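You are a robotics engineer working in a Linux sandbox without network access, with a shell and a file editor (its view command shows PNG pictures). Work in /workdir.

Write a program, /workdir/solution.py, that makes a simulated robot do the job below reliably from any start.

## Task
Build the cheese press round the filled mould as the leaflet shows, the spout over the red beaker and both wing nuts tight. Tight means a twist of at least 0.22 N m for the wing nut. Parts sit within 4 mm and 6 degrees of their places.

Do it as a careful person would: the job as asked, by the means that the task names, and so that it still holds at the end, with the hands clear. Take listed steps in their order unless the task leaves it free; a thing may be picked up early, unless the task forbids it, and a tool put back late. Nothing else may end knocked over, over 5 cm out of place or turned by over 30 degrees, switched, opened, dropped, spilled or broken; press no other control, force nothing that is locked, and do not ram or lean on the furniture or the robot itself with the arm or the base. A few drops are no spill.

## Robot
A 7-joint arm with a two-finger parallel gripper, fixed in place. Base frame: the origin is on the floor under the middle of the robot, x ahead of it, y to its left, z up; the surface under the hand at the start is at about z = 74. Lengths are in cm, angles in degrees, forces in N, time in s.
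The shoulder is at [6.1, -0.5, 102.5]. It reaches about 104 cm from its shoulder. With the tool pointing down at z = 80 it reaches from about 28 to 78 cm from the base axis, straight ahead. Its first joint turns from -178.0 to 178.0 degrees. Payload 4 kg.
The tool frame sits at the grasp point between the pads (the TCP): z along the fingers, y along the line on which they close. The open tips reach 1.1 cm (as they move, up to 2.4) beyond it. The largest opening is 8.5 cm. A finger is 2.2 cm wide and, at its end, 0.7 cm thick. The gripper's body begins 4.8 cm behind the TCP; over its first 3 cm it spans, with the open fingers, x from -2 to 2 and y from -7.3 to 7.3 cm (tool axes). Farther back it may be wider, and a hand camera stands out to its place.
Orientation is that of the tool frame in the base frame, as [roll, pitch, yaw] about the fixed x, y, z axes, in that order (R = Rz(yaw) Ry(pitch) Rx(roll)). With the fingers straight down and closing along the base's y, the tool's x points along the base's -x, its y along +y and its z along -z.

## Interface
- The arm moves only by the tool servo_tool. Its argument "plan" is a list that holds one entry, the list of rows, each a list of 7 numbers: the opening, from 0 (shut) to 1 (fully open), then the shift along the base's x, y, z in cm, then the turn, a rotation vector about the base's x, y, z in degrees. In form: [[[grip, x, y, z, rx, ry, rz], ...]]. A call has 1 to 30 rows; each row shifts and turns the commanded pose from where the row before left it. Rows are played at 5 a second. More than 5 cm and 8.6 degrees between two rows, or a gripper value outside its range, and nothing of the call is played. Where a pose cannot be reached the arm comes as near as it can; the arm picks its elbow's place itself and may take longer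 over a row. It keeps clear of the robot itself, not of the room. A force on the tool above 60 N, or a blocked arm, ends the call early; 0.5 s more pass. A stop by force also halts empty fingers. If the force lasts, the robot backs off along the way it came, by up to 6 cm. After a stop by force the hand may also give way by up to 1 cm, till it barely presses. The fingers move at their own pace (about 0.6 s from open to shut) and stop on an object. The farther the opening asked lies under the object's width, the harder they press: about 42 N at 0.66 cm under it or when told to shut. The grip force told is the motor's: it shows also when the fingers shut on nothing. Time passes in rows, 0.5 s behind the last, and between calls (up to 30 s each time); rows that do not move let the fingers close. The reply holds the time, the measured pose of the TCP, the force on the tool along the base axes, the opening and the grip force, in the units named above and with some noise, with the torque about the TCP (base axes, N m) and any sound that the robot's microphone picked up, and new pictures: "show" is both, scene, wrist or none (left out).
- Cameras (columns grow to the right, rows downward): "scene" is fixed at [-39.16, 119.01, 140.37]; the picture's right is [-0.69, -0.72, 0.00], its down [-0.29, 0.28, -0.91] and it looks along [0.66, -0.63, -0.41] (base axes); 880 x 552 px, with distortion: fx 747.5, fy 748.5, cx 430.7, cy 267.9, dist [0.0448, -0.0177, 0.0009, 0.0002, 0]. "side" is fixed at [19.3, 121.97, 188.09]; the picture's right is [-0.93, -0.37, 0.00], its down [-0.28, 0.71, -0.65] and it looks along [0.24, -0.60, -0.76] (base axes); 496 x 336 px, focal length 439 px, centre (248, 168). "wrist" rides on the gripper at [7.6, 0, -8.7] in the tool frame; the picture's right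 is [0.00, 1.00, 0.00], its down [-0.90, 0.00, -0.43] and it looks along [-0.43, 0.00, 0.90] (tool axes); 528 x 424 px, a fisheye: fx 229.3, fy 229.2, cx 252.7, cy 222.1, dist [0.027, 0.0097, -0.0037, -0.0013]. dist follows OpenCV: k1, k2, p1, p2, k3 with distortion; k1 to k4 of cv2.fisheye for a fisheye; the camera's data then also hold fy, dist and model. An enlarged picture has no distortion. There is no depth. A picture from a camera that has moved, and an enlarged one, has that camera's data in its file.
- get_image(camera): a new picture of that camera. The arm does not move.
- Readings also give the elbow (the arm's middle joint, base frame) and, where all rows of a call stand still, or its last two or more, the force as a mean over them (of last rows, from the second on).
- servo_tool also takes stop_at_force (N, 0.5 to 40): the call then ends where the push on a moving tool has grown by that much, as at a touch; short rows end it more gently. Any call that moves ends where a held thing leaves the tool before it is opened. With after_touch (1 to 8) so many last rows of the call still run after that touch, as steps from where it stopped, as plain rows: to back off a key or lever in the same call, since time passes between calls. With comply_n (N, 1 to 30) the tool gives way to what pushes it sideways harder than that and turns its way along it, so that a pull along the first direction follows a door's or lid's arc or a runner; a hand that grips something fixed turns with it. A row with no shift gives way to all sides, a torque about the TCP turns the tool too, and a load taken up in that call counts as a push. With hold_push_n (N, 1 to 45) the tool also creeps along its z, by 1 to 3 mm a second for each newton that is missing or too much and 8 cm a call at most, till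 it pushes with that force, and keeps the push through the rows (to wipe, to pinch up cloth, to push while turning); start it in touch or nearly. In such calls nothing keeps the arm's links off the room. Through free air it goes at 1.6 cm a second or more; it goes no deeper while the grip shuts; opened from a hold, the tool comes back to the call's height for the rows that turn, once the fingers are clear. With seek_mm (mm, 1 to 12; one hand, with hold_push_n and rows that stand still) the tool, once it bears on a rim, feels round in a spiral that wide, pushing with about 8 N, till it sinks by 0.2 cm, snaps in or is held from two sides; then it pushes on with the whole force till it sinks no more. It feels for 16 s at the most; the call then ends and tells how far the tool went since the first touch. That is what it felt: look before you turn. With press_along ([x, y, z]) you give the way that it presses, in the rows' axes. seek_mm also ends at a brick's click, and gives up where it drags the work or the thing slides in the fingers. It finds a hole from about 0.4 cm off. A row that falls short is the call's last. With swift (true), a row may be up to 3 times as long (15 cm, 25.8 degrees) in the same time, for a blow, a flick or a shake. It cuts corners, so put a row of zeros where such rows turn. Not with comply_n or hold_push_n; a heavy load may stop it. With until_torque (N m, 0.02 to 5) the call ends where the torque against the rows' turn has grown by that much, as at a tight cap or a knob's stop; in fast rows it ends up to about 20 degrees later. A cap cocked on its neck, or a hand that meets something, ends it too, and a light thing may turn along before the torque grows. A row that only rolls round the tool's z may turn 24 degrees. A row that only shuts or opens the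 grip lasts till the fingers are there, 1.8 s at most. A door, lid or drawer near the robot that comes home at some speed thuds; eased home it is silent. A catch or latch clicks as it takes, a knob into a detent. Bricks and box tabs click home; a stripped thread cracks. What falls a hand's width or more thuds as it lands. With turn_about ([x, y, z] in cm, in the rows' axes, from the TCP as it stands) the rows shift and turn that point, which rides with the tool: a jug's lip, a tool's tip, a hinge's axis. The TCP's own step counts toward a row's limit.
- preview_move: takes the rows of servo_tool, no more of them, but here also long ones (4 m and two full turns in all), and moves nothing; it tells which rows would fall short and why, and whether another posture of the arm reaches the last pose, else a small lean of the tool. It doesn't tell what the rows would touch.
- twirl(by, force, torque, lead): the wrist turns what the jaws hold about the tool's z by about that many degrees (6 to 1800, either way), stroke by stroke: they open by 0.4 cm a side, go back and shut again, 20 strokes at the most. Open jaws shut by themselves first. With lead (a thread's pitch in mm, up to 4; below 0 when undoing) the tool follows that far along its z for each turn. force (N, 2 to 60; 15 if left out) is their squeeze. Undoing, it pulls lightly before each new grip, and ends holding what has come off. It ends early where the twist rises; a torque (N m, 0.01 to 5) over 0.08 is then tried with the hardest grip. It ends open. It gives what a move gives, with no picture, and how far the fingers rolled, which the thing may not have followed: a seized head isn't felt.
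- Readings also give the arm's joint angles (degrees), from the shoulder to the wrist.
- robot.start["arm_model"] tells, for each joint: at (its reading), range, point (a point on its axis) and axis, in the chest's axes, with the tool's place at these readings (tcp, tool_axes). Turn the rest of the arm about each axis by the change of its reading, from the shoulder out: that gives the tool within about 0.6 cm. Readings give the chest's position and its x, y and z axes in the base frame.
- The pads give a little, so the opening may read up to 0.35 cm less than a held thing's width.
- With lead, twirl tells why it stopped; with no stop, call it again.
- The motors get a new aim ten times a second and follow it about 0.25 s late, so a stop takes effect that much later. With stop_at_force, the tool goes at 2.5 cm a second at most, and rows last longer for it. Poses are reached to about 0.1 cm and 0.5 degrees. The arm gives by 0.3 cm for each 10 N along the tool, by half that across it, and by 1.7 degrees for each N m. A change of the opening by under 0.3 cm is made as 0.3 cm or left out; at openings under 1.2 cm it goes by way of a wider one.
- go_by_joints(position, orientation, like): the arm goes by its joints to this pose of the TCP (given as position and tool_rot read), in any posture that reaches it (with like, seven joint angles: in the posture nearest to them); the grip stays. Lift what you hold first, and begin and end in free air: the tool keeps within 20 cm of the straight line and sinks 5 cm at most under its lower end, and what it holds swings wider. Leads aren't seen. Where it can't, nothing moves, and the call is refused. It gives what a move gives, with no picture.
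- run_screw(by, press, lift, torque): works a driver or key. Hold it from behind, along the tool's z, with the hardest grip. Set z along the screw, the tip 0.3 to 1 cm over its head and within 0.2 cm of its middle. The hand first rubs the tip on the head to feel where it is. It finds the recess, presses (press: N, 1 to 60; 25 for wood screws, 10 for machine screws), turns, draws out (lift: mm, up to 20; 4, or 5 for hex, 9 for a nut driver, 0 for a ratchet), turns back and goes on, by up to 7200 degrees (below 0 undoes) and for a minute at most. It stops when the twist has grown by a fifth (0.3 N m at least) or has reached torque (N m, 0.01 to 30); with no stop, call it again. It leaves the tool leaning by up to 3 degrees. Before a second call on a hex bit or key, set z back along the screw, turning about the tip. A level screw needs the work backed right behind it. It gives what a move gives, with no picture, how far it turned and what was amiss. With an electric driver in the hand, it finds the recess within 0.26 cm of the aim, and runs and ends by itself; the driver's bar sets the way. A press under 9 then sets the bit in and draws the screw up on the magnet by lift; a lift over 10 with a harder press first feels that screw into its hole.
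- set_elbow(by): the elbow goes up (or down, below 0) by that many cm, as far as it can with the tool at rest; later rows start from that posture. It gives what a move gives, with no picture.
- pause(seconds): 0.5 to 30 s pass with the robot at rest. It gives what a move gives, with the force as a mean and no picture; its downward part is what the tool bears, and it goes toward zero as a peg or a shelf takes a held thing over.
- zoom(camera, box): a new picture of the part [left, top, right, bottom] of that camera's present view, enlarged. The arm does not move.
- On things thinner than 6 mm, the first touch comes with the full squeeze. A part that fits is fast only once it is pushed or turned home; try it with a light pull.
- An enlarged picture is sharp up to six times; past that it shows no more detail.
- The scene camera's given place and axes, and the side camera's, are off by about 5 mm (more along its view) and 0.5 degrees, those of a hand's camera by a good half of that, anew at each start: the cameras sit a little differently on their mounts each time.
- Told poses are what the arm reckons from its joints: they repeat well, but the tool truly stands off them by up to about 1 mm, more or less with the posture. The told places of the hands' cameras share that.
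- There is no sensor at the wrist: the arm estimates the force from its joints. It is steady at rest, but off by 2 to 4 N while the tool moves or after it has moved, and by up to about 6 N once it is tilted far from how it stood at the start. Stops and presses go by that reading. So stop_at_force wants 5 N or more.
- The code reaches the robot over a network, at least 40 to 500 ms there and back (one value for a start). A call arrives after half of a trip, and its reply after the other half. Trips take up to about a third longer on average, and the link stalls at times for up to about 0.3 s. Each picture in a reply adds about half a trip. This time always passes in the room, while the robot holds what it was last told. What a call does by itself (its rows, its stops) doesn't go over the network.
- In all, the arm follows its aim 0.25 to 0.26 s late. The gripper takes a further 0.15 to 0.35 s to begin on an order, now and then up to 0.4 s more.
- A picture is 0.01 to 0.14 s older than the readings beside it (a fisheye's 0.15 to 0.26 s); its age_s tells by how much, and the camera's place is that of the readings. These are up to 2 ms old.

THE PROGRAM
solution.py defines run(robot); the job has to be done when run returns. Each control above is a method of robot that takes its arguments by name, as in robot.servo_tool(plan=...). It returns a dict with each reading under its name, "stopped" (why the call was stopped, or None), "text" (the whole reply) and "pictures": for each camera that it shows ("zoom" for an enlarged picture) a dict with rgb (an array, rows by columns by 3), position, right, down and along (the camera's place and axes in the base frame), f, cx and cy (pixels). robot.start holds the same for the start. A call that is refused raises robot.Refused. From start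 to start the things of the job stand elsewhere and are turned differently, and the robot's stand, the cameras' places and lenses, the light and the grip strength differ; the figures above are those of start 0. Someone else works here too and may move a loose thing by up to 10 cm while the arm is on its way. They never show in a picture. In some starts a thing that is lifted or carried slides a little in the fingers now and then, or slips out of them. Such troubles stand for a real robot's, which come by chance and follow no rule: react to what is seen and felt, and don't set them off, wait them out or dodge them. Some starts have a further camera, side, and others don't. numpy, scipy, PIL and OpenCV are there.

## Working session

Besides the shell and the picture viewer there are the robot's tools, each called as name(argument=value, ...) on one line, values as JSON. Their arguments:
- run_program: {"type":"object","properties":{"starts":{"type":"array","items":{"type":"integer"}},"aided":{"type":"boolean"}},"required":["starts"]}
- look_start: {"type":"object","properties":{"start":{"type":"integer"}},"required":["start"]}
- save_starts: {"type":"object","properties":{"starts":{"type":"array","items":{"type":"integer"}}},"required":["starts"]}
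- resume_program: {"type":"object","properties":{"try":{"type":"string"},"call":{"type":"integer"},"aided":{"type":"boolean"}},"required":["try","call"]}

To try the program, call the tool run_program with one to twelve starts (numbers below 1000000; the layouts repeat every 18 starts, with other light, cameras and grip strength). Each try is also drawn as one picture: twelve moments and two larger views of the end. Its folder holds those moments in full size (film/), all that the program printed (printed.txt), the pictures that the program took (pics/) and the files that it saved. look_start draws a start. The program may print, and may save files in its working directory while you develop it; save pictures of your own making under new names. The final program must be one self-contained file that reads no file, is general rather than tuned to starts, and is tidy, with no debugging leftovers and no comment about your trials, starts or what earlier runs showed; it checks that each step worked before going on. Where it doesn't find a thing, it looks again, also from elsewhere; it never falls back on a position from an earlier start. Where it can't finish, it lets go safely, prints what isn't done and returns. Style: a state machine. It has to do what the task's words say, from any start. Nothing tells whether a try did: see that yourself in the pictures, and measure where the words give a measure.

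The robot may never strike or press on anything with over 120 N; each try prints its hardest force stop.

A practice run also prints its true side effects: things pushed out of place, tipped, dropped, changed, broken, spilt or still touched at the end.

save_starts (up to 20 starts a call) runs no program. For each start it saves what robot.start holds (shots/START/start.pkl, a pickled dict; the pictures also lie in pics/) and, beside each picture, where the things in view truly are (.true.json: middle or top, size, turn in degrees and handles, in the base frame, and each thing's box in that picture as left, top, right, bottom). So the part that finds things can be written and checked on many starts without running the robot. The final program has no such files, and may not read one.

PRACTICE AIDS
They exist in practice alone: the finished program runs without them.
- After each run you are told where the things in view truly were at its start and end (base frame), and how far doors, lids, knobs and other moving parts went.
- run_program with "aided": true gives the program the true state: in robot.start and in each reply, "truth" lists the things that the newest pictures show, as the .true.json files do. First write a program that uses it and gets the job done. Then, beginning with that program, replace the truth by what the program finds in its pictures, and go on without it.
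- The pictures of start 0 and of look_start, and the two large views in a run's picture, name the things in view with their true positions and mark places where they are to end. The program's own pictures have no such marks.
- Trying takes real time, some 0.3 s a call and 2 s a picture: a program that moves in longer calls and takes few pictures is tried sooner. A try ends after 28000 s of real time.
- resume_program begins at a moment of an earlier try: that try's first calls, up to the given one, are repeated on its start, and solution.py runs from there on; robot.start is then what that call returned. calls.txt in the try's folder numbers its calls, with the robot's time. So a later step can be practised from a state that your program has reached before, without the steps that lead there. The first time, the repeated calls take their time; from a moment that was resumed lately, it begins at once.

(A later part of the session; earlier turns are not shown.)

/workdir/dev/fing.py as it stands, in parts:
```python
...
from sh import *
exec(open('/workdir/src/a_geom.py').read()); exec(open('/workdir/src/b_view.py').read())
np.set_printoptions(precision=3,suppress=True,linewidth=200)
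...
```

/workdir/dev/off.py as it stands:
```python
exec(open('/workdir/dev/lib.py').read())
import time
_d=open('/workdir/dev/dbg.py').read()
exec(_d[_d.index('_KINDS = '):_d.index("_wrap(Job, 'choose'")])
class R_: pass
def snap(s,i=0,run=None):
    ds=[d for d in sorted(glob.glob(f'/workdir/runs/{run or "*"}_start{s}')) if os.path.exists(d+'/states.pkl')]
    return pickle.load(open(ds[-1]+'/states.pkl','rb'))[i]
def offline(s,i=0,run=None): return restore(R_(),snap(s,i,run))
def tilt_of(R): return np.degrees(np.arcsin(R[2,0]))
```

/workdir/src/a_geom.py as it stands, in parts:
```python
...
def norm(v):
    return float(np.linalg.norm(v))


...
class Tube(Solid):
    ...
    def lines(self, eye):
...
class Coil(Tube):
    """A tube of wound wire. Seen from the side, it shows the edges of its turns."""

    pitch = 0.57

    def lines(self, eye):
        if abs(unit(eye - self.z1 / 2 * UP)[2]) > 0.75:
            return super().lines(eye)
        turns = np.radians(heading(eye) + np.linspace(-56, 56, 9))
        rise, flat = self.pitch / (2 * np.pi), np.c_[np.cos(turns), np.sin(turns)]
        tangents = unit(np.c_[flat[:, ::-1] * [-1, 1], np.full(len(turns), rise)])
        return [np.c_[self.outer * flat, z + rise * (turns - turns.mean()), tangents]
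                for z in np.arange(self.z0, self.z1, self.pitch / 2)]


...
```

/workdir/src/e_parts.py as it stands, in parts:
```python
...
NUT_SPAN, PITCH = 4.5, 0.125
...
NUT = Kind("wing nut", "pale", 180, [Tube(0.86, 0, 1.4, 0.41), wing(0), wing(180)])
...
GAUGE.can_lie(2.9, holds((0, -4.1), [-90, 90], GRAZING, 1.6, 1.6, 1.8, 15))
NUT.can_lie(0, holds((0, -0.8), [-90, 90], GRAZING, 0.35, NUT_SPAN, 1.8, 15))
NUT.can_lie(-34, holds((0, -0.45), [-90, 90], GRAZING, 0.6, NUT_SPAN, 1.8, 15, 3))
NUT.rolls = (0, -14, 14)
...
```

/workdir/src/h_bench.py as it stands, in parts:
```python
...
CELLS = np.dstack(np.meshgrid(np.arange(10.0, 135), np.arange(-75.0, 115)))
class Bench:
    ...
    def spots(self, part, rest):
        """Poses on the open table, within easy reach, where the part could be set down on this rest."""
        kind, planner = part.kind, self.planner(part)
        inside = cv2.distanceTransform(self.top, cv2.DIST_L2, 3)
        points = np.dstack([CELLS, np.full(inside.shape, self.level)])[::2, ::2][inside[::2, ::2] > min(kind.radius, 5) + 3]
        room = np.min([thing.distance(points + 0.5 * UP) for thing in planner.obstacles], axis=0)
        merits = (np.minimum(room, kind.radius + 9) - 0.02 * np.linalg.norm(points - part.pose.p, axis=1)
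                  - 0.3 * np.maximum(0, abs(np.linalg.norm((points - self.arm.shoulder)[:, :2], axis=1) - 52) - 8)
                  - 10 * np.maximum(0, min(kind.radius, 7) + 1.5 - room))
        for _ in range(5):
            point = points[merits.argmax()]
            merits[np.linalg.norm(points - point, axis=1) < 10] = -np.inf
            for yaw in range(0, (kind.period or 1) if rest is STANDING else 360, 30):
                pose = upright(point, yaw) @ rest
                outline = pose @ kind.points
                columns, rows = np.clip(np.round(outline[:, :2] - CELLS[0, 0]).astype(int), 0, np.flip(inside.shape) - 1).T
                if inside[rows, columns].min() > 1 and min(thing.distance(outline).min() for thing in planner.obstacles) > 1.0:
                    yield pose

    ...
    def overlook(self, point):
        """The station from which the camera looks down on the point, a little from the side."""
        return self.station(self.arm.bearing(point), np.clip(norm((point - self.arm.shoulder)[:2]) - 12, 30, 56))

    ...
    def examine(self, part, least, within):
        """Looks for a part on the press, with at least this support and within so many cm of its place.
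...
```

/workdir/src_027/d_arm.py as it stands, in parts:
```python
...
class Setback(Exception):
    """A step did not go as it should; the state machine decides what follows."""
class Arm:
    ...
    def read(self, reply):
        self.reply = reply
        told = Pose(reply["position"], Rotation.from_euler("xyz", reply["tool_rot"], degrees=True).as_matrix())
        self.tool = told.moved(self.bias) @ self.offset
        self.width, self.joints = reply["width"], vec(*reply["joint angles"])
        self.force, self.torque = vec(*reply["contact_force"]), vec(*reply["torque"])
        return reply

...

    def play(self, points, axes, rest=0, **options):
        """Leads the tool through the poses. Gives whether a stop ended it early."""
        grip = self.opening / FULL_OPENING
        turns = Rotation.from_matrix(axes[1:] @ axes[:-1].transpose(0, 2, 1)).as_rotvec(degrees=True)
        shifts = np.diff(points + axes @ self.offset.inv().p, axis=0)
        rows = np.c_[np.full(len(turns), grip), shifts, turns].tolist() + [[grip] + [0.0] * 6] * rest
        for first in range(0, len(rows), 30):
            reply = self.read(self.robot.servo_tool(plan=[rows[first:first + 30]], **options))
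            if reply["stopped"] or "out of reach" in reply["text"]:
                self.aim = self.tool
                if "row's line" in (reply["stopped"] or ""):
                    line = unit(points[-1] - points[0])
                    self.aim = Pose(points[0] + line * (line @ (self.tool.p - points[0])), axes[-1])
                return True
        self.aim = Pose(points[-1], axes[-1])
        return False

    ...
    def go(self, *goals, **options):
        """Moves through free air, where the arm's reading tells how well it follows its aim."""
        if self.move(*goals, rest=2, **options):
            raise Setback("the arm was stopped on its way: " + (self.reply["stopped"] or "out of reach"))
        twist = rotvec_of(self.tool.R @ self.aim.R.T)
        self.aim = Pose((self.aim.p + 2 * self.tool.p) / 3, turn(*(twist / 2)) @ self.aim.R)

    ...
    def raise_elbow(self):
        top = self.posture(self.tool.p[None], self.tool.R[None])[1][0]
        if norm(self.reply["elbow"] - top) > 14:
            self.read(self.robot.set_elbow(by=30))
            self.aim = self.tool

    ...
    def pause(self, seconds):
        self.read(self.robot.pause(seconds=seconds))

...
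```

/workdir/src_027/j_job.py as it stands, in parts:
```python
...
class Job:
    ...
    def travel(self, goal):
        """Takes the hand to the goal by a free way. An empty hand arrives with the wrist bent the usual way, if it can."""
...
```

```bash
cd /workdir && cat src/j_job.py
```

```text
# ---------------------------------------------------------------- the job

PATIENCE = 8
SNUG, TIGHT, SHORT_STROKE = 22.33, 0.22, 5
IN_HAND = vec(0.3, 0.03, 0.3, 0.4, 1.5, 0.4)
STATIONS = [(12, 46), (-25, 46), (48, 46), (15, 32), (-35, 32), (55, 32), (30, 60), (-10, 62)]


class Job:
    """The state machine. Each state is a method that gives the next state."""

    def __init__(self, robot):
        self.arm = Arm(robot)
        self.bench = Bench(self.arm)
        self.steps = list(STEPS)
        self.part = self.transfer = self.hold = self.held = self.grip_width = self.shift = None
        self.setbacks, self.calibrated = [], False

    def run(self):
        state = self.start
        while state:
            try:
                state = state()
            except (Setback, self.arm.robot.Refused) as setback:
                self.setbacks.append(str(setback))
                if state == self.give_up:
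                    return
                state = self.recover if len(self.setbacks) <= PATIENCE else self.give_up

    # helpers

    def spheres(self):
        spheres = hand_spheres(round(self.arm.width, 1))
        if self.held:
            carried = self.part.kind.spheres
            spheres = np.vstack([spheres, np.c_[self.held @ carried[:, :3], carried[:, 3]]])
        return spheres

    def route(self, goal, bend=None):
        return self.bench.planner(self.held and self.part).route(self.arm.aim, goal, self.spheres(), bend)

    def travel(self, goal):
        """Takes the hand to the goal by a free way. An empty hand arrives with the wrist bent the usual way, if it can."""
        arm = self.arm
        usual = not self.held and arm.slack_at(goal, 1) > -0.3
        for _ in range(2):
            way = self.route(goal, arm.bend())
            if (arm.is_wound() and not self.held) or (usual and (arm.bend() < 0 or not way)):
                self.rise()
                arm.unwind(self.bench.station(arm.bearing(arm.aim.p), 46))
                way = self.route(goal, arm.bend())
            way = way or self.route(goal)
            if not way:
                raise Setback("found no free way for the arm")
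            arm.go(*way)
            arm.raise_elbow()
            if not usual or arm.bend() > 0:
                break
        self.follow()

    def rise(self):
        """Takes the hand well over everything, drawing it in as far as its reach demands."""
        arm = self.arm
        inward, height = -toward(arm.bearing(arm.aim.p)), max(0, self.bench.level + 33 - arm.aim.p[2])
        radius = norm((arm.aim.p - arm.shoulder)[:2])
        goal = arm.aim.moved(height * UP + max(0, radius - 56) * inward)
        if norm(goal.p - arm.aim.p) > 1:
            arm.move(*(self.route(goal) or [arm.aim.moved(height * UP), goal]), rest=1, stop_at_force=15)
        if arm.tool.p[2] < self.bench.level + 25:
            raise Setback("the arm does not get clear of the table")

    def follow(self):
        if self.held:
            self.part.pose = self.arm.tool @ self.held

    def measure_held(self):
        """Finds how the part sits in the fingers."""
        self.follow()
        part, arm = self.part, self.arm
        view = self.bench.close_up(part.points[arm.sees(part.points, arm.tool)])
        self.follow()
        prior = {"expected": arm.tool @ self.transfer.hold.tool.inv(), "basis": Pose(arm.tool @ (1.5 * UP), arm.tool.R)}
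        pose, support = fit_pose([view], part.kind, part.pose, IN_HAND, reaches=FINE[1:], **prior)
        slid = best_shift([view], part.kind, part.pose, lattice(1.2, 0, 1.2, step=0.08) @ arm.tool.R.T, 0.06)
        slid, slid_support = fit_pose([view], part.kind, slid, IN_HAND * [2, 1, 2, 1, 3, 1], **prior)
        if slid_support > support + 0.1:
            pose, support = slid, slid_support
        if support > 0.4:
            self.held = self.likely(arm.tool.inv() @ pose)
            self.follow()
        elif self.transfer.final:
            raise Setback(f"the {part.kind.name} is not in the fingers as it was")

    def likely(self, found):
        """Tempers a pose in the hand along the line of sight, where a picture of a small part tells little."""
        kind, gripped = self.part.kind, self.transfer.hold.tool.inv()
        middle = np.clip(gripped.inv() @ (1.5 * UP), *kind.bounds)
        slide, sight = found @ middle - gripped @ middle, unit(found @ middle - self.arm.mount.p)
        doubt, spread = 0.6 / np.ptp(kind.points[:, 1]), 0.08 + 1.5 * norm(np.cross(slide, sight))
        return found.moved(-(slide @ sight) * sight * doubt ** 2 / (doubt ** 2 + spread ** 2))

    def seat(self):
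        """Where the part in the hand belongs, turned as it was planned."""
        press, period = self.bench.press, self.part.kind is not NUT and self.part.kind.period
        yaw = wrap(self.transfer.target.yaw - press.pose.yaw)
        return press.pose @ upright(self.steps[0].place, period * round(yaw / period) if period else yaw)

    def vantage(self):
        """A tool pose near the seat from which the camera sees the mouth past the part in the hand."""
        arm, bench, step = self.arm, self.bench, self.steps[0]
        above = (self.seat() @ self.held.inv()).moved((step.depth + 1.2) * UP)
        planner, spheres, options = bench.planner(self.part), self.spheres(), []
        for offset in (distance * toward(hand_azimuth(above.R) + angle) + height * UP for angle in range(0, 360, 45)
                       for distance in (2, 2.7, 3.6, 5, 7.5) for height in (0, 3, 7)):
            tool = above.moved(offset)
            if planner.is_free(tool, spheres, 0.8):
                eye = (tool @ arm.mount).p
                points = bench.mouth(step, eye)[:, :3]
                seen = np.all([arm.sees(points + 0.45 * toward(angle), tool, [Thing(step.kind, tool @ self.held)])
                               for angle in range(0, 360, 90)], axis=0)
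                options.append((-unit(points[seen] - eye)[:, 2].sum(), norm(offset), tool))
        most = max((option[0] for option in options), default=0)
        return max(options, key=lambda option: min(option[0] / most, 0.9) - 0.05 * option[1])[2] if most else above

    def put_down(self):
        """Sets the part in the hand down at the target of its transfer."""
        arm, transfer = self.arm, self.transfer
        self.travel((transfer.target @ self.held.inv()).moved(transfer.entry * UP))
        self.measure_held()
        goal = transfer.target @ self.held.inv()
        if arm.feel(goal.moved(0.8 * UP), 9, 0.5, enough=0.2) < 0.25:
            arm.feel(goal.moved(-0.3 * UP), 6, 0.15, enough=0.5)
        self.let_go()
        self.part.pose = transfer.target

    def shut(self):
        self.arm.grip(self.hold.width - 1.0)
        if abs(self.arm.width - self.hold.width) > 0.4 or self.arm.width < 0.15:
            raise Setback(f"the fingers missed the {self.part.kind.name}")

    def let_go(self):
        self.arm.grip(self.hold.opening)
        self.held = None
        self.arm.go(self.arm.aim.moved(self.transfer.entry * UP), step=1.2)

    def is_true(self, pose):
        """Whether this pose of the part is turned like its place."""
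        return abs(wrap(pose.yaw - self.part.pose.yaw, self.part.kind.period or 360)) < 5

    def loose_nuts(self):
        return [nut for nut in self.bench.nuts if not nut.tight]

    # states

    def start(self):
        arm, bench = self.arm, self.bench
        arm.grip(FULL_OPENING)
        arm.go(Pose((*arm.tool.p[:2], max(arm.tool.p[2], bench.level + 33)), arm.tool.R))
        for station in STATIONS:
            arm.go(bench.station(*station))
            if arm.calibrate_camera():
                break
        return self.survey

    def survey(self):
        """Looks over the table, station by station, till all loose things are found."""
        arm, bench = self.arm, self.bench
        arm.grip(FULL_OPENING)
        if self.calibrated:
            self.travel(bench.overlook(bench.press.pose.p))
            bench.measure_base()
        stations = [bench.station(*station) for station in STATIONS]
        if self.part in bench.loose:
            stations.insert(0, bench.overlook(self.part.pose.p))
        for index, station in enumerate(stations + stations[:5]):
            self.travel(station)
            if not index:
                bench.forget()
            bench.scan(any_colour=index >= len(stations))
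            if not bench.missing and (index >= 2 or self.calibrated):
                break
        if not bench.press:
            raise Setback("did not find the base")
        if self.calibrated:
            return self.choose
        bench.outline_table()
        return self.calibrate

    def calibrate(self):
        """Looks at the base with the hand turned in several ways, to learn how the hand truly stands."""
        arm, bench, views = self.arm, self.bench, []
        bearing = arm.bearing(bench.press.pose.p)
        radius = min(norm((bench.press.pose.p - arm.shoulder)[:2]) - 6, 54)
        for azimuth, tilt in ((0, 45), (-65, 30), (-120, 10), (0, 0), (65, 30), (120, 10)):
            tool = Pose(bench.station(bearing, radius).p - 4 * UP, hand_axes(bearing + azimuth, tilt))
            if bench.planner().is_free(tool, self.spheres(), 3):
                self.travel(tool)
                views.append(bench.close_up(bench.press.points))
        bench.press.pose = arm.calibrate_tool(views, BASE, bench.press.pose)
        bench.level, self.calibrated = bench.press.pose.p[2], True
        return self.choose

    def choose(self):
        if len(self.bench.nuts) == 2 and self.loose_nuts():
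            return self.reach_nut
        if not self.steps:
            return self.finish
        step, bench = self.steps[0], self.bench
        if self.setbacks and step.kind in bench.missing:
            return self.search_seat
        options = {bench.transfer(part, step): part for part in bench.loose if part.kind is step.kind}
        self.transfer = cheapest(options)
        if not self.transfer:
            raise Setback(f"found no way to carry the {step.kind.name}")
        self.part, self.hold = options[self.transfer], self.transfer.hold
        return self.approach

    def approach(self):
        arm, bench, part, transfer = self.arm, self.bench, self.part, self.transfer
        part.pose = transfer.source
        arm.grip(transfer.hold.opening)
        self.travel((part.pose @ transfer.hold.tool).moved(transfer.lift * UP))
        pose, support = bench.measure(part, bench.close_up(part.points))
        if support < max(0.3, 0.45 - 0.05 * len(self.setbacks)):
            raise Setback(f"the {part.kind.name} is not where it was")
        part.pose = transfer.source = pose
        return self.grasp

    def grasp(self):
        arm, part, transfer = self.arm, self.part, self.transfer
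        hold = transfer.hold
        grasp = part.pose @ hold.tool
        arm.settle(grasp.moved(transfer.lift * UP))
        if arm.feel(grasp, 9, 0.5, enough=0.2) > 0.25:
            raise Setback(f"the fingers met something over the {part.kind.name}")
        self.shut()
        self.held, self.grip_width = hold.tool.inv(), arm.width
        arm.go(arm.aim.moved(transfer.lift * UP), step=1.2)
        self.measure_held()
        return self.carry if transfer.final else self.set_down

    def set_down(self):
        self.put_down()
        return self.choose

    def carry(self):
        self.travel(self.vantage())
        self.measure_held()
        if self.bench.measure_base() > 1:
            return self.carry
        self.shift = self.bench.measure_mouth(self.steps[0])
        return self.start_nut if self.part.kind is NUT else self.insert

    def insert(self):
        arm, step = self.arm, self.steps[0]
        goal = self.seat().moved(self.shift) @ self.held.inv()
        above = goal.moved((step.depth + 1.2) * UP)
        self.travel(above)
        arm.settle(goal.moved((step.depth + 0.35) * UP))
        if not arm.feel(goal.moved(max(step.depth - 0.7, 0) * UP), 5, 0.1) and step.depth > 0.7:
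            arm.feel(goal, 6, 0.25, enough=0.2)
        self.follow()
        if self.part.pose.p[2] < self.seat().p[2] + np.clip(step.depth / 3, 0.3, 0.3 + 0.15 * min(len(self.setbacks), 3)):
            return self.release
        arm.move(above, step=0.5)
        raise Setback(f"the {step.kind.name} does not go into its place")

    def release(self):
        """Lets the part go and looks whether it stays in its place."""
        self.part.pose = self.seat()
        self.let_go()
        pose, clear = self.bench.examine(self.part, 0.3, 0.7)
        return self.next_step if clear and self.is_true(pose) else self.inspect

    def search_seat(self):
        """A part that is nowhere on the table may have dropped into its place."""
        step, bench = self.steps[0], self.bench
        self.part = Thing(step.kind, bench.press.pose @ Pose(step.place))
        bench.missing.remove(step.kind)
        bench.loose.append(self.part)
        self.travel(bench.overlook(self.part.pose.p))
        return self.inspect_nut if step.kind is NUT else self.inspect

    def inspect(self):
        """Looks from above whether the part is in its place. One that sits there turned wrongly is taken anew."""
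        part = self.part
        self.travel(self.bench.overlook(part.pose.p))
        pose, _ = self.bench.examine(part, 0.5, 0.5)
        if not pose:
            raise Setback(f"the {part.kind.name} is not in its place")
        if self.is_true(pose):
            return self.next_step
        part.pose = pose
        self.setbacks.append(f"the {part.kind.name} is turned wrongly")
        return self.choose if len(self.setbacks) <= PATIENCE else self.give_up

    def next_step(self):
        self.bench.attach(self.part)
        self.steps.pop(0)
        self.setbacks = []
        return self.choose

    def start_nut(self):
        """Sets a wing nut on the tip of its rod and gives it a first turn."""
        arm = self.arm
        seat = self.seat().moved(self.shift)
        goal = seat @ self.held.inv()
        self.travel(goal.moved(1.4 * UP))
        arm.settle(goal.moved(0.5 * UP))
        if not 0 < arm.feel(goal.moved(-0.6 * UP), 5, 0.06, enough=0.8) < 1.05:
            arm.move(goal.moved(1.4 * UP), step=0.5)
            raise Setback("the wing nut does not meet the tip of its rod")
        rolled, _ = arm.screw(seat.p, self.bench.stroke(seat.p, self.part).span, rest=1)
        self.part.pose = upright(seat.p, seat.yaw - rolled)
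        self.let_go()
        return self.inspect_nut

    def inspect_nut(self):
        """Looks whether the nut sits on its rod, and how it is turned."""
        bench, part = self.bench, self.part
        self.part = Nut(part.pose, bench.stroke(part.pose.p, part))
        bench.loose[bench.loose.index(part)] = self.part
        bench.measure_nut(self.part, anew=True)
        return self.next_step

    def reach_nut(self):
        """Puts the open fingers round the loose nut that stands highest, so that the top bar comes down level."""
        arm, bench = self.arm, self.bench
        nut = self.part = max(self.loose_nuts(), key=lambda nut: nut.pose.p[2] - 0.01 * norm(nut.pose.p - arm.tool.p))
        self.hold = bench.planner(nut).tightening(nut.pose) if nut.seated else nut.stroke.next(nut.pose)[0]
        if not self.hold:
            nut.seated = False
            raise Setback("found no hold to tighten the wing nut")
        arm.grip(self.hold.opening)
        tool = nut.pose @ self.hold.tool
        self.travel(tool.moved(arm.headroom(tool, LIFT) * UP))
        if bench.measure_base() > 1:
            return self.reach_nut
        bench.measure_nut(nut, anew=True)
        if arm.feel(nut.pose @ self.hold.tool, 9, 0.5, enough=0.2) > 0.25:
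            raise Setback("the fingers met something over the wing nut")
        bench.measure_nut(nut, anew=True)
        return self.tighten_nut if nut.seated else self.turn_nut

    def turn_nut(self):
        """One stroke down the thread, a slow one near the washer."""
        arm, bench, nut = self.arm, self.bench, self.part
        snug = nut.pose.p[2] < bench.level + SNUG
        if nut.seated or (snug and any(other.pose.p[2] > bench.level + SNUG for other in self.loose_nuts())):
            return self.leave_nut
        if nut.pose.p[2] < bench.level + SNUG - 0.8 or nut.stalls > 2:
            nut.stalls = 0
            raise Setback("the wing nut does not get tight")
        self.hold, angle = nut.stroke.next(nut.pose)
        arm.raise_elbow()
        arm.go(nut.pose @ self.hold.tool, degrees=14, swift=True)
        self.shut()
        rolled, stopped = arm.screw(nut.pose.p, angle, 3.2 if snug else 8.3, rest=1, until_torque=0.4)
        nut.advance(rolled)
        arm.grip(self.hold.opening)
        lag = bench.measure_nut(nut)
        nut.seated = lag > (3 if snug else 20) or (stopped and rolled - lag < 10)
        if rolled - lag > 30:
            nut.stalls = 0
            for each in bench.nuts:
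                each.tight = False
        return self.turn_nut

    def tighten_nut(self):
        """Short strokes, each of which measures the twist that the nut withstands.

        Less of a margin is asked each time the nut holds the fingers up, as weak fingers slip early."""
        arm, nut, free, strained = self.arm, self.part, 0, 0
        while not nut.tight and free < 6:
            if strained > 7:
                raise Setback("the fingers cannot get the wing nut tight")
            arm.settle(nut.pose @ self.hold.tool)
            self.shut()
            arm.screw(nut.pose.p, SHORT_STROKE, 2.4, rest=3)
            nut.twist = arm.unload(self.hold.opening, nut.pose.p)
            nut.advance(SHORT_STROKE)
            self.bench.measure_nut(nut)
            nut.tight = nut.twist > TIGHT + max(0.03, 0.13 - 0.025 * strained)
            free, strained = (free, strained + 1) if nut.twist > 0.17 else (free + 1, strained)
        nut.seated, nut.stalls = nut.tight, nut.stalls + (not nut.tight)
        return self.leave_nut

    def leave_nut(self):
        arm = self.arm
        arm.go(arm.aim.moved(arm.headroom(arm.aim, LIFT) * UP), step=1.2)
        return self.choose

    def recover(self):
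        """Goes on with the part if it is still in the hand, and else looks over the table again.

        After every third setback the part is put back, and the hold that was used is liked less."""
        arm, anew = self.arm, len(self.setbacks) % 3 == 0
        arm.pause(0.5)
        if anew and self.hold:
            self.hold.cost += 3
        if self.held and abs(arm.width - self.grip_width) < 0.25:
            if anew:
                self.transfer.turn_back()
            return self.carry if self.transfer.final else self.set_down
        self.held = None
        arm.grip(max(arm.opening, self.hold.opening if self.hold else 0))
        arm.move(arm.aim.moved(LIFT * UP), step=1.2, stop_at_force=15)
        return self.survey

    def give_up(self):
        """Puts back what the hand holds, and tells what is not done."""
        undone = [step.kind.name for step in self.steps] + ["tightening a wing nut" for _ in self.loose_nuts()]
        print("Not done:", ", ".join(undone) or "taking the hand clear", "- the last trouble:", self.setbacks[-1])
        if self.held:
            self.transfer.turn_back()
            self.put_down()
        self.arm.grip(max(self.arm.opening, self.hold.opening if self.hold else 0))
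        self.rise()

    def finish(self):
        self.rise()
        print("The press is built; the wing nuts withstood", *(f"{nut.twist:.2f}" for nut in self.bench.nuts), "N m.")


def run(robot):
    Job(robot).run()
```

```bash
cd /workdir && cat dev/k14.py && cat dev/k10.py && cat dev/dbg.py && cat dev/e13.py && cat dev/cap.py
```

```text
exec(open('/workdir/dev/off.py').read())
import re
def mk(ends,z0,z1,n,arc,cnt,switch):
    def lines(self,eye):
        if abs(unit(eye-self.z1/2*UP)[2])>switch: return Tube.lines(self,eye)
        t=np.radians(heading(eye)+np.linspace(-arc,arc,cnt)); rise=.57/2/np.pi; flat=np.c_[np.cos(t),np.sin(t)]
        tg=unit(np.c_[flat[:,::-1]*[-1,1],np.full(len(t),rise)])
        return [np.c_[self.outer*flat,z+rise*(t-t.mean()),tg] for z in np.linspace(z0,z1,n)]+(Tube.lines(self,eye) if ends else [])
    return lines
cases=[]
for s in (0,3,5,8):
    S=shots(28,s); L=open(f'/workdir/runs/028_start{s}/log.txt',errors='ignore').read()
    for m in re.finditer(r'fit approach spring #(\d+) sup \S+ \[(.*?)\] yaw (\S+) lean 90',L):
        cases.append((s,int(m[1]),mkview(S[int(m[1])]),Pose(vec(*m[2].split()),turn(0,0,float(m[3]))@turn(90,0,0))))
b=offline(0,0,'028').bench; b.loose=[]
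for name,f in dict(old=mk(0,.1,3.235,12,56,9,.75),ends=mk(1,.37,3.22,11,56,7,.75),ends5=mk(1,.37,3.22,11,48,5,.75),tube=mk(1,.37,3.22,11,56,7,0)).items():
    Coil.lines=f; out=[]; ims=[]
    for s,i,v,p in cases:
        r=[b.measure(Thing(SPRING,p@Pose((dx,0,dz),turn(0,a,0))),v) for dx,dz,a in ((.1,.3,4),(-.1,-.2,-4))]
        out.append(f"{r[0][1]:.2f}/{(p.inv()@r[0][0].p)[2]:+.1f},{(p.inv()@r[1][0].p)[2]:+.1f}")
        im=draw(bgr(v,f'{s}:{i}'),v,Thing(SPRING,r[0][0]).edges(v.camera.p)); c=v.project(p@vec(0,0,1.7)).astype(int); ims.append(im[max(0,c[1]-130):c[1]+130,c[0]-110:c[0]+110])
    print(name,' '.join(out))
    if name==sys.argv[1]: mont(ims,'/workdir/v/a.png',6,1.2)
exec(open('/workdir/dev/off.py').read())
print([ (k.name,[r.p for r in k.lying]) for k in (SPRING,GAUGE,NUT)])
ims=[]
for s,i in [(63,121),(63,122),(63,120),(66,266),(66,178),(71,162),(55,188),(55,136),(55,192),(55,140),(66,244),(66,319)]:
    v=mkview(shots(27,s)[i]); im=bgr(v,f'{s}:{i}')
    r=sightings(v,{k:k.colour for k in (SPRING,NUT)},74,[])
    print(s,i,[(t.kind.name,round(m,2),round(t.pose.lean)) for m,t in r][:6])
    if r:
        t=r[0][1]; draw(im,v,t.edges(v.camera.p))
        if t.kind is NUT:
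            p,sp=fit_pose([v],NUT,t.pose,vec(.5,.5,.05,5,5,4)); print('   free',round(sp,2),round(p.lean,1),(p.p-t.pose.p))
    ims.append(im)
mont(ims,'/workdir/v/a.png',4,.75)


# ======================= DEV ONLY =======================
import pickle, time, builtins, traceback
np.set_printoptions(precision=2, suppress=True, linewidth=200)
_log = open('log.txt', 'w')
_shots = []
_clock = [0.0]
def log(*a): builtins.print(f'[{_clock[0]:.0f}]', *[round(float(x), 2) if isinstance(x, (float, np.floating)) else x for x in a], file=_log, flush=True)
_read = Arm.read
def read(self, reply):
    _clock[0] = reply['clock']
    return _read(self, reply)
Arm.read = read
_zoom = Arm.zoom
def zoom(self, box):
    t0 = self.tool; v = _zoom(self, box); v.n = len(_shots)
    who = '/'.join(f.name for f in traceback.extract_stack()[-6:-1] if f.name not in ('look_at', 'run', '<module>', '<listcomp>', '_run_code','_run_module_as_main'))
    _shots.append(dict(png=cv2.imencode('.jpg', v.rgb, [1, 97, cv2.IMWRITE_JPEG_SAMPLING_FACTOR, cv2.IMWRITE_JPEG_SAMPLING_FACTOR_444])[1], f=v.f, centre=v.centre, cam=(v.camera.p, v.camera.R), tool=(v.hand[0].pose.p, v.hand[0].pose.R), width=self.width, t=_clock[0], who=who, fits=[]))
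    return v
Arm.zoom = zoom
def dump(): pickle.dump(_shots, open('shots.pkl', 'wb'))
def say(a, tag=''):
    r = a.reply; log(tag, 'p', a.tool.p, 'rot', r['tool_rot'], 'q', a.joints, 'F', a.force, 'T', a.torque, 'w', a.width, r['finger_force'], r['stopped'] or '')
def scene(a, P, rad=6):
    if 'scene' not in a.robot.start['pictures']: a.robot.start['pictures']['scene'] = a.robot.get_image(camera='scene')['pictures']['scene']
    c = a.robot.start['pictures']['scene']; l = camera_of(c).inv() @ P; u, v = c['f'] * l[:2] / l[2] + [c['cx'], c['cy']]; h = max(46, c['f'] * rad / l[2])
    r = a.robot.zoom(camera='scene', box=[int(max(0, u - h * 1.59)), int(max(0, v - h)), int(min(880, u + h * 1.59)), int(min(552, v + h))])
    p = r['pictures']['zoom']; cam = camera_of(p)
    _shots.append(dict(png=cv2.imencode('.jpg', p['rgb'], [1, 92])[1], f=p['f'], centre=vec(p['cx'], p['cy']) - .5, cam=(cam.p, cam.R), tool=None, width=a.width, t=_clock[0], who='scene', fits=[]))
    log('scene shot', len(_shots) - 1)
_fit = fit_pose
_quiet = [0]
def nm(shape): return getattr(shape, 'name', 'part' if len(shape.solids) else 'mouth')
def fit_pose(views, shape, pose, spread, obstacles=(), *a, **k):
    r = _fit(views, shape, pose, spread, obstacles, *a, **k)
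    who = 'sightings' if 'sightings' in [f.name for f in traceback.extract_stack()[-5:]] else ''
    for v in views:
        if who != 'sightings' or r[1] > .5:
            E = visible_edges(v, shape, r[0], obstacles); _shots[v.n]['fits'].append((nm(shape), v.project(r[0] @ E[:, :3]).astype(np.float32)))
    if who != 'sightings': log('  fit', [f.name for f in traceback.extract_stack() if f.name not in ('g','measure','fit','best_roll')][-2], nm(shape), f'#{views[0].n} sup {r[1]:.2f}', r[0].p, f'yaw {r[0].yaw:.2f} lean {r[0].lean:.1f}')
    return r
def _wrap(cls, name, before=None, after=None):
    f = getattr(cls, name)
    def g(self, *a, **k):
        if before: before(self, *a, **k)
        r = f(self, *a, **k)
        if after: after(self, r, *a, **k)
        return r
    g.__name__ = name; setattr(cls, name, g)
_wrap(Bench, 'add', after=lambda s, r, t, v, *a: log('  found' if t in s.loose or t.kind is BASE else '  UNCLEAR', t.kind.name, t.pose.p, f'yaw {t.pose.yaw:.0f} lean {t.pose.lean:.0f} #{v.n}'))
_wrap(Bench, 'outline_table', after=lambda s, r: log('  leaflet', [t.kind.solids[0].corners.round().tolist() for t in s.leaflet]))
_wrap(Arm, 'feel', after=lambda s, r, g, *a, **k: log('  feel short', r, 'off mm', 10 * (s.tool.p - g.p), 'F', s.force))
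_wrap(Arm, 'grip', after=lambda s, r, o: log('  grip', o, s.width, s.reply['finger_force']) if s.reply['finger_force'] > 3 else 0)
def _play(s, r, *a, **k):
    if r and "row's line" not in (s.reply['stopped'] or ''): log('  STOP', s.reply['stopped'], [x for x in s.reply['text'].split('\n') if 'reach' in x], s.joints)
    for x in s.reply['text'].split('\n'):
        if 'sound' in x or 'heard' in x or 'microph' in x: log('  SOUND', x)
_wrap(Arm, 'play', after=_play)
_wrap(Job, 'measure_held', after=lambda s, r: log('    held d', (s.held @ s.transfer.hold.tool).p, rotvec_of((s.held @ s.transfer.hold.tool).R)))
def _tr(s):
    t = s.transfer; log('==', s.part.kind.name, f'cost {t.cost:.1f} tilt {np.degrees(np.arcsin((t.source.R @ t.hold.tool.R)[2, 0])):.0f} az {hand_azimuth(t.source.R @ t.hold.tool.R):.0f}->{hand_azimuth(t.target.R @ t.hold.tool.R):.0f}', f'lean {t.source.lean:.0f}>{t.target.lean:.0f} w{t.hold.width}')
_wrap(Job, 'approach', before=_tr)
_wrap(Arm, 'calibrate_tool', after=lambda s, r, v, *a: log('  offset', len(v), 10 * s.offset.p, rotvec_of(s.offset.R), 'base', r.p, r.yaw))
_wrap(Arm, 'go', after=lambda s, r, *a, **k: log('     q', s.joints.round().astype(int), s.joints_at(s.tool, s.bend()).round().astype(int), len(a)) if 'travel' in [f.name for f in traceback.extract_stack()[-4:]] else 0)
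_wrap(Arm, 'unwind', after=lambda s, r, *a: log('  REBEND', s.joints.round(), s.tool.p, s.reply['stopped']))
_far = lambda s: "far" if s.part is max(s.bench.nuts, key=lambda n: norm(n.pose.p[:2])) else "near"
_wrap(Job, 'turn_nut', before=lambda s: setattr(s, '_z', s.part.pose.p[2]), after=lambda s, r: log('S', f'{_far(s)} {"tips" if s.hold.width > 1 else "face"} z {s.part.pose.p[2]-s.bench.level:.3f} turned {(s._z-s.part.pose.p[2])/PITCH*360:.0f} lag {s.bench._lag:.0f}', s.part.seated) if r == s.turn_nut else 0)
_tw = []
_wrap(Arm, 'unload', before=lambda s, *a: setattr(s, '_b', (s.force, s.width, s.reply['finger_force'])), after=lambda s, r, *a: _tw.append(f'| {r:.2f} F{norm(s._b[0]-s.force):.0f} w{s._b[1]:.2f} N{s._b[2]:.0f}'))
_wrap(Job, 'tighten_nut', before=lambda s: (setattr(s, '_z', s.part.pose.p[2]), _tw.clear()), after=lambda s, r: log('K', f'{_far(s)} lean {180-s.hold.tool.lean:.0f} slope {np.degrees(np.arcsin(s.hold.tool.R[2, 1])):.0f} z {s.part.pose.p[2]-s.bench.level:.3f}', *_tw, s.part.tight))
_wrap(Bench, 'measure_nut', after=lambda s, r, *a, **k: (setattr(s, '_lag', r), _tw.append(f'L{r:.1f}')))
_wrap(Job, 'reach_nut', after=lambda s, r: log('== nut span', s.part.stroke.span, 'tilt', np.degrees(np.arcsin(s.part.stroke.tips.tool.R[2, 0])), 'key' if s.part.seated else ''))
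_wrap(Job, 'finish', after=lambda s, r: (log('FINISHED', [round(n.twist, 2) for n in s.bench.nuts]), scene(s.arm, s.bench.press.pose.p + 13 * UP, 16)))
_wrap(Job, 'inspect', before=lambda s: log('INSPECT', s.part.kind.name))
_wrap(Job, 'search_seat', before=lambda s: log('SEARCH SEAT'))
_kt = key_turn
def key_turn(view, kind, pose, obstacles):
    r = _kt(view, kind, pose, obstacles); log('  key', kind.name, wrap(r[0].yaw - pose.yaw), r[1]); return r
_wrap(Job, 'give_up', before=lambda s: log('GIVEUP'))
_init = Setback.__init__
def _sb(self, *a): log('SETBACK', *a); _init(self, *a)
Setback.__init__ = _sb
_wrap(Job, 'recover', before=lambda s: log('RECOVER', s.setbacks[-1][:150]))
_wrap(Job, 'route', after=lambda s, r, g, b=None: log('     loose route', r and len(r)) if not b else 0)
_KINDS = {k.name: k for k in LOOSE_KINDS + [BASE, GAUGE]}
_states = []
def _pp(p): return (p.p.tolist(), p.R.tolist())
def _up(p): return Pose(p[0], np.array(p[1]))
def snapshot(j, tag=''):
    a, b = j.arm, j.bench; st = a.robot.start
    _states.append(dict(tag=tag, t=_clock[0], start=getattr(j, '_start', None) or {k: (v if k != 'pictures' else {'wrist': {n: (np.asarray(x).tolist() if n != 'rgb' else None) for n, x in v['wrist'].items()}}) for k, v in st.items() if k not in ('text', 'truth')},
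        reply={k: v for k, v in a.reply.items() if k not in ('pictures', 'truth')}, mount=_pp(a.mount), offset=_pp(a.offset), bias=a.bias.tolist(), opening=a.opening, aim=_pp(a.aim), level=b.level, press=_pp(b.press.pose),
        parts=[(t.kind.name, _pp(t.pose)) for t in b.press.kind.solids], loose=[(t.kind.name, _pp(t.pose)) for t in b.loose if t.kind.name in _KINDS], missing=[k.name for k in b.missing], nuts=[_pp(t.pose) for t in b.nuts], twists=[t.twist for t in b.nuts], seated=[t.seated for t in b.nuts], tight=[t.tight for t in b.nuts],
        leaflet=[t.kind.solids[0].corners.tolist() for t in b.leaflet], top=np.packbits(b.top).tobytes(), done=len(STEPS) - len(j.steps), extra=getattr(j, 'extra', lambda: None)()))
    pickle.dump(_states, open('states.pkl', 'wb'))
def restore(robot, S):
    st = dict(S['start']); st['pictures'] = {'wrist': dict(st['pictures']['wrist'], rgb=np.zeros((424, 528, 3), np.uint8))}
    class Proxy:
        start = st
        def __getattr__(self, n): return getattr(robot, n)
    j = Job(Proxy()); a, b = j.arm, j.bench; j._start = S['start']
    a.mount, a.offset, a.bias, a.opening = _up(S['mount']), _up(S['offset']), np.array(S['bias']), S['opening']
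    a.read(S['reply']); a.aim = _up(S['aim']); b.level = S['level']
    b.press = Thing(Shape([Thing(_KINDS[n], _up(p)) for n, p in S['parts']]), _up(S['press']))
    b.loose = [Thing(_KINDS[n], _up(p)) for n, p in S['loose']]; b.missing = [_KINDS[n] for n in S['missing']]
    b.leaflet = [Thing(Shape([Prism(c, 0, 30)]), Pose(b.level * UP)) for c in S['leaflet']]
    b.top = np.unpackbits(np.frombuffer(S['top'], np.uint8))[:b.bare.size].reshape(b.bare.shape)
    b.nuts = [Nut(_up(p), b.stroke(vec(*p[0][:2], b.level + 22.9))) for p in S.get('nuts', [])]
    for n, t in zip(b.nuts, S.get('twists', [])): n.twist = t
    for n, t in zip(b.nuts, S.get('seated', [])): n.seated = t
    for n, t in zip(b.nuts, S.get('tight', [])): n.tight = t
    j.steps = j.steps[S['done']:]; j.calibrated = True
    return j
_wrap(Job, 'choose', before=lambda s: snapshot(s, s.steps[0].kind.name if s.steps else 'end'))
_run = run
def run(robot):
    try: _run(robot)
    except Exception: log(traceback.format_exc()[-900:])
    log('cpu', time.process_time()); dump()
def run(robot):
    try:
        j = Job(robot); st = j.start
        while st != j.choose: st = st()
        a, b = j.arm, j.bench
        rng = np.random.default_rng(int(abs(b.press.pose.p[0]) * 100))
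        def forget():
            if j.part in b.loose: b.loose.remove(j.part); b.missing.append(j.part.kind)
        b.forget = forget
        t0 = _clock[0]; n = 0
        kinds = [SPRING, NUT]
        while _clock[0] < t0 + 420:
            kind = kinds[n % 2]; j.steps = [s for s in STEPS if s.kind is kind]; j.setbacks = []
            others = [t for t in b.loose if t.kind is kind][1:]
            for t in others: t.kind = Kind('other', 'pale', 0, kind.solids)
            st = j.choose; drops = 0
            while st and _clock[0] < t0 + 520:
                try:
                    if st == j.carry or (st == j.set_down and kind is NUT and not drops):
                        if drops:
                            j.transfer.turn_back(); j.put_down(); log('RECOVERED', kind.name); break
                        drops += 1
                        spot = next(b.spots(j.part, STANDING)).p
                        h = rng.uniform(4, 12)
                        R = a.aim.R
                        if kind is SPRING: R = hand_axes(a.bearing(spot), rng.choice([0, 50]))
                        else: R = hand_axes(a.bearing(spot), rng.choice([0, 15, 30]))
                        j.travel(Pose(spot + h * UP, R)); a.grip(j.hold.opening); j.follow(); log('DROP', kind.name, h, j.part.pose.p, j.part.pose.lean)
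                        st = j.recover if j.setbacks.append('dropped') is None else 0
                    st = st()
                except Setback as e:
                    j.setbacks.append(str(e)); st = j.recover if len(j.setbacks) <= 3 else None
            if not st: break
            n += 1
    except Exception: log(traceback.format_exc()[-900:])
    log('cpu', time.process_time()); dump()
def _cap(s):
    if _clock[0]>2100: raise RuntimeError('time cap')
_wrap(Job,'recover',before=_cap); _wrap(Job,'leave_nut',before=_cap)
```

```bash
cd /workdir && python3 - <<'E'
import re
def sub(f,a,b):
    s=open(f).read(); assert s.count(a)==1,(f,a,s.count(a)); open(f,'w').write(s.replace(a,b))
sub('src/a_geom.py','''Seen from the side, it shows the edges''','''Seen from the side, it also shows the edges''')
sub('src/a_geom.py','np.linspace(-56, 56, 9)','np.linspace(-56, 56, 7)')
sub('src/a_geom.py','''        return [np.c_[self.outer * flat, z + rise * (turns - turns.mean()), tangents]
                for z in np.arange(self.z0, self.z1, self.pitch / 2)]''','''        return super().lines(eye) + [np.c_[self.outer * flat, z + rise * (turns - turns.mean()), tangents]
                                     for z in np.arange(self.z0, self.z1, self.pitch / 2)[1:]]''')
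sub('src/d_arm.py','''    def play(self, points, axes, rest=0, **options):
        """Leads the tool through the poses. Gives whether a stop ended it early."""
''','''    def play(self, points, axes, rest=0, cruising=False, **options):
        """Leads the tool through the poses. Gives whether a stop ended it early.

        The elbow swings aside as the hand turns; when cruising, it is raised again on the way."""
''')
sub('src/d_arm.py','''        rows = np.c_[np.full(len(turns), grip), shifts, turns].tolist() + [[grip] + [0.0] * 6] * rest
        for first in range(0, len(rows), 30):
            reply = self.read(self.robot.servo_tool(plan=[rows[first:first + 30]], **options))
''','''        rows = np.vstack([np.c_[shifts, turns], np.zeros((rest, 6))])
        stages = np.arange(len(rows)) // 30 + cruising * (np.cumsum(np.linalg.norm(rows[:, 3:], axis=1)) // 50)
        for index, batch in enumerate(np.split(rows, np.flatnonzero(np.diff(stages)) + 1)):
            if index and cruising:
                self.raise_elbow()
            reply = self.read(self.robot.servo_tool(plan=[[[grip, *row] for row in batch.tolist()]], **options))
''')
sub('src/j_job.py','arm.go(*way)\n','arm.go(*way, cruising=True)\n')
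sub('src/j_job.py','''        arm.pause(0.5)
''','''        arm.pause(0.5)
        arm.raise_elbow()
''')
sub('src/j_job.py','''self.arm.width < 0.15:
''','''self.arm.width < 0.15:
            self.hold.cost += 2
''')
sub('src/j_job.py','''        self.travel(bench.overlook(self.part.pose.p))
        return self.inspect_nut if step.kind is NUT else self.inspect
''','''        self.travel(bench.overlook(self.part.pose.p))
        if step.kind is NUT:
            return self.inspect_nut
        if not bench.examine(self.part, 0.7, 0.5)[0]:
            raise Setback(f"did not find the {step.kind.name}")
        return self.inspect
''')
sub('src/e_parts.py','GRAZING, 0.35, NUT_SPAN','GRAZING - 0.1, 0.25, NUT_SPAN')
sub('src/e_parts.py','GRAZING, 0.6, NUT_SPAN','GRAZING - 0.1, 0.5, NUT_SPAN')
sub('src/h_bench.py','''        points = np.dstack([CELLS, np.full(inside.shape, self.level)])[::2, ::2][inside[::2, ::2] > min(kind.radius, 5) + 3]
''','''        inland = (inside > min(kind.radius, 5) + 3) & np.all(CELLS % 2 == 0, axis=2)
        points = np.c_[CELLS[inland], np.full(inland.sum(), self.level)]
''')
sub('src/h_bench.py','''        merits = (np.minimum(room, kind.radius + 9) - 0.02 * np.linalg.norm(points - part.pose.p, axis=1)
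''','''        merits = (np.minimum(room, kind.radius + 9) + 0.4 * np.minimum(inside[inland], 14)
                  - 0.02 * np.linalg.norm(points - part.pose.p, axis=1)
''')
E
./build.sh dev/cap.py && python3 dev/k10.py; cat dev/k6.py | head -40; cat dev/k7.py | head -30
```

```text
[('spring', [array([0.  , 1.74, 1.06])]), ('gauge rod', [array([0.  , 4.88, 0.37])]), ('wing nut', [array([0.  , 1.18, 0.86]), array([0.  , 1.18, 1.5 ])])]
63 121 [('spring', 1.28, 90), ('wing nut', 1.07, 124), ('wing nut', 1.05, 90), ('wing nut', 1.0, 0)]
63 122 [('spring', 1.29, 90), ('wing nut', 1.07, 90), ('wing nut', 1.03, 124), ('wing nut', 0.97, 0)]
63 120 [('spring', 1.45, 90), ('wing nut', 1.26, 124), ('wing nut', 1.17, 90), ('wing nut', 1.09, 0)]
66 266 [('spring', 1.62, 90), ('wing nut', 1.4, 124), ('wing nut', 1.26, 0), ('wing nut', 1.24, 90)]
66 178 [('spring', 1.22, 90), ('wing nut', 1.01, 124), ('wing nut', 1.01, 90)]
71 162 [('wing nut', 1.67, 124), ('wing nut', 1.24, 90), ('wing nut', 1.0, 0), ('spring', 0.82, 90)]
   free 0.71 123.8 [ 0. -0. -0.]
55 188 [('wing nut', 1.52, 124), ('wing nut', 1.32, 90), ('spring', 0.79, 90)]
   free 0.69 119.8 [-0.05  0.01 -0.01]
55 136 [('wing nut', 1.49, 90), ('wing nut', 0.98, 124), ('spring', 0.78, 0), ('wing nut', 0.78, 0), ('spring', 0.74, 90)]
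   free 0.69 89.8 [-0.01 -0.01  0.  ]
55 192 [('wing nut', 1.47, 124), ('wing nut', 0.95, 90)]
   free 0.67 124.0 [-0.02  0.02 -0.03]
55 140 [('wing nut', 1.3, 90), ('wing nut', 0.94, 124)]
   free 0.46 93.5 [-0.13  0.01 -0.01]
66 244 [('wing nut', 1.5, 90), ('wing nut', 1.01, 124), ('spring', 0.7, 90)]
   free 0.43 91.2 [-0.1   0.01 -0.01]
66 319 [('wing nut', 1.62, 124), ('wing nut', 1.08, 90), ('spring', 0.83, 90)]
   free 0.75 123.8 [-0.01 -0.01 -0.01]
exec(open('/workdir/dev/off.py').read())
import re, collections
# supports of parts on the press: after release (true), from overlook (true: last, false: next), for several search ranges
res=collections.defaultdict(list)
for d in sorted(glob.glob('/workdir/runs/02[257]_start*')):
    Sh=pickle.load(open(d+'/shots.pkl','rb')); St=pickle.load(open(d+'/states.pkl','rb')); seen=set()
    for i,c in enumerate(Sh):
        w=c['who']; prev=[s for s in St if s["t"]<c["t"]-.01]
        if not prev: continue
        S=prev[-1]
        if S["done"]>=len(STEPS): continue
        def ev(tag,t,v,b):
            r=[]
            for within in (0.0,0.3,0.6):
                p,s=b.measure(t,v,SEATED,within); r+=[s,norm(p.p-t.pose.p)]
            res[tag,t.kind.name].append((d[-11:],i,*r))
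        if w.endswith('release/examine/close_up') and '027' in d:
            nxt=[s for s in St if s["t"]>=c["t"]-.01 and s['done']>S['done']]
            j=restore(R_(),S); b=j.bench
            if nxt: b.press.pose=_up(nxt[0]['press'])
            step=j.steps[0]; yaw=0
            if nxt and step.kind is not NUT: t=Thing(step.kind,b.press.pose@_up(nxt[0]['parts'][S['done']+1 if step.kind is not GAUGE else -1][1]))
            else: t=Thing(step.kind,b.press.pose@Pose(step.place))
            b.loose=[x for x in b.loose if x.kind is not step.kind]
            ev('release',t,mkview(c),b)
        if w.endswith('measure_base/close_up') and 'survey' in w:
            if S['done'] in seen or not 1<=S['done']<=14: continue
            seen.add(S['done']); j=restore(R_(),S); b=j.bench; v=mkview(c); step=j.steps[0]
            try: b.press.pose=b.fit_base(v,b.press.pose,0.8,0.1)[0]
            except Exception as e: print(e)
            ev('next',Thing(step.kind,b.press.pose@Pose(step.place)),v,b)
            last=b.press.kind.solids[-1]; b.press.kind=Shape(b.press.kind.solids[:-1])
            ev('last',Thing(last.kind,b.press.pose@last.pose),v,b)
pickle.dump(dict(res),open('/workdir/dev/k6.pkl','wb'))
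for k in sorted(res):
    A=np.array([r[2:] for r in res[k]])
    if k[0]=='release': print(k,len(A),'min',A.min(0)[::2],'maxd',A.max(0)[1::2])
    else: print(k,' | '.join(f'{r[0][-2:]}:{r[1]} {r[2]:.2f} {r[4]:.2f} {r[6]:.2f}' for r in res[k]))
exec(open('/workdir/dev/off.py').read())
import re, collections
FULL=Kind('follower','pale',0,[Tube(4.6,0,1.16),Tube(1.1,1.0,3.55)])
KNOB=Kind('follower','pale',0,[Tube(1.1,1.16,3.55)],faint=[Tube(4.6,0,1.16)])
ims=[]
for d in sorted(glob.glob('/workdir/runs/02[257]_start*')):
    Sh=pickle.load(open(d+'/shots.pkl','rb')); St=pickle.load(open(d+'/states.pkl','rb')); seen=0
    for i,c in enumerate(Sh):
        w=c['who']; prev=[s for s in St if s['t']<c['t']-.01]
        if not prev: continue
        S=prev[-1]
        if S['done']!=4: continue
        if w.endswith('examine/close_up') or w.endswith('release/close_up') or (w.endswith('measure_base/close_up') and 'survey' in w):
            seen+=1
            if seen>3: continue
            j=restore(R_(),S); b=j.bench; v=mkview(c); b.loose=[x for x in b.loose if x.kind is not FOLLOWER]
            nxt=[s for s in St if s['t']>=c['t']-.01]
            if 'survey' in w: b.press.pose=b.fit_base(v,b.press.pose,0.8,0.1)[0]
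            elif nxt: b.press.pose=_up(nxt[0]['press'])
            o=[]
            for K in (FULL,KNOB):
                for within in (0.3,0.5):
                    t=Thing(K,b.press.pose@Pose(j.steps[0].place)); p,s=b.measure(t,v,SEATED,within); o.append(f'{s:.2f} d{norm(p.p-t.pose.p):.2f}')
            print(d[-11:],i,w[-28:-9],' | '.join(o))
```

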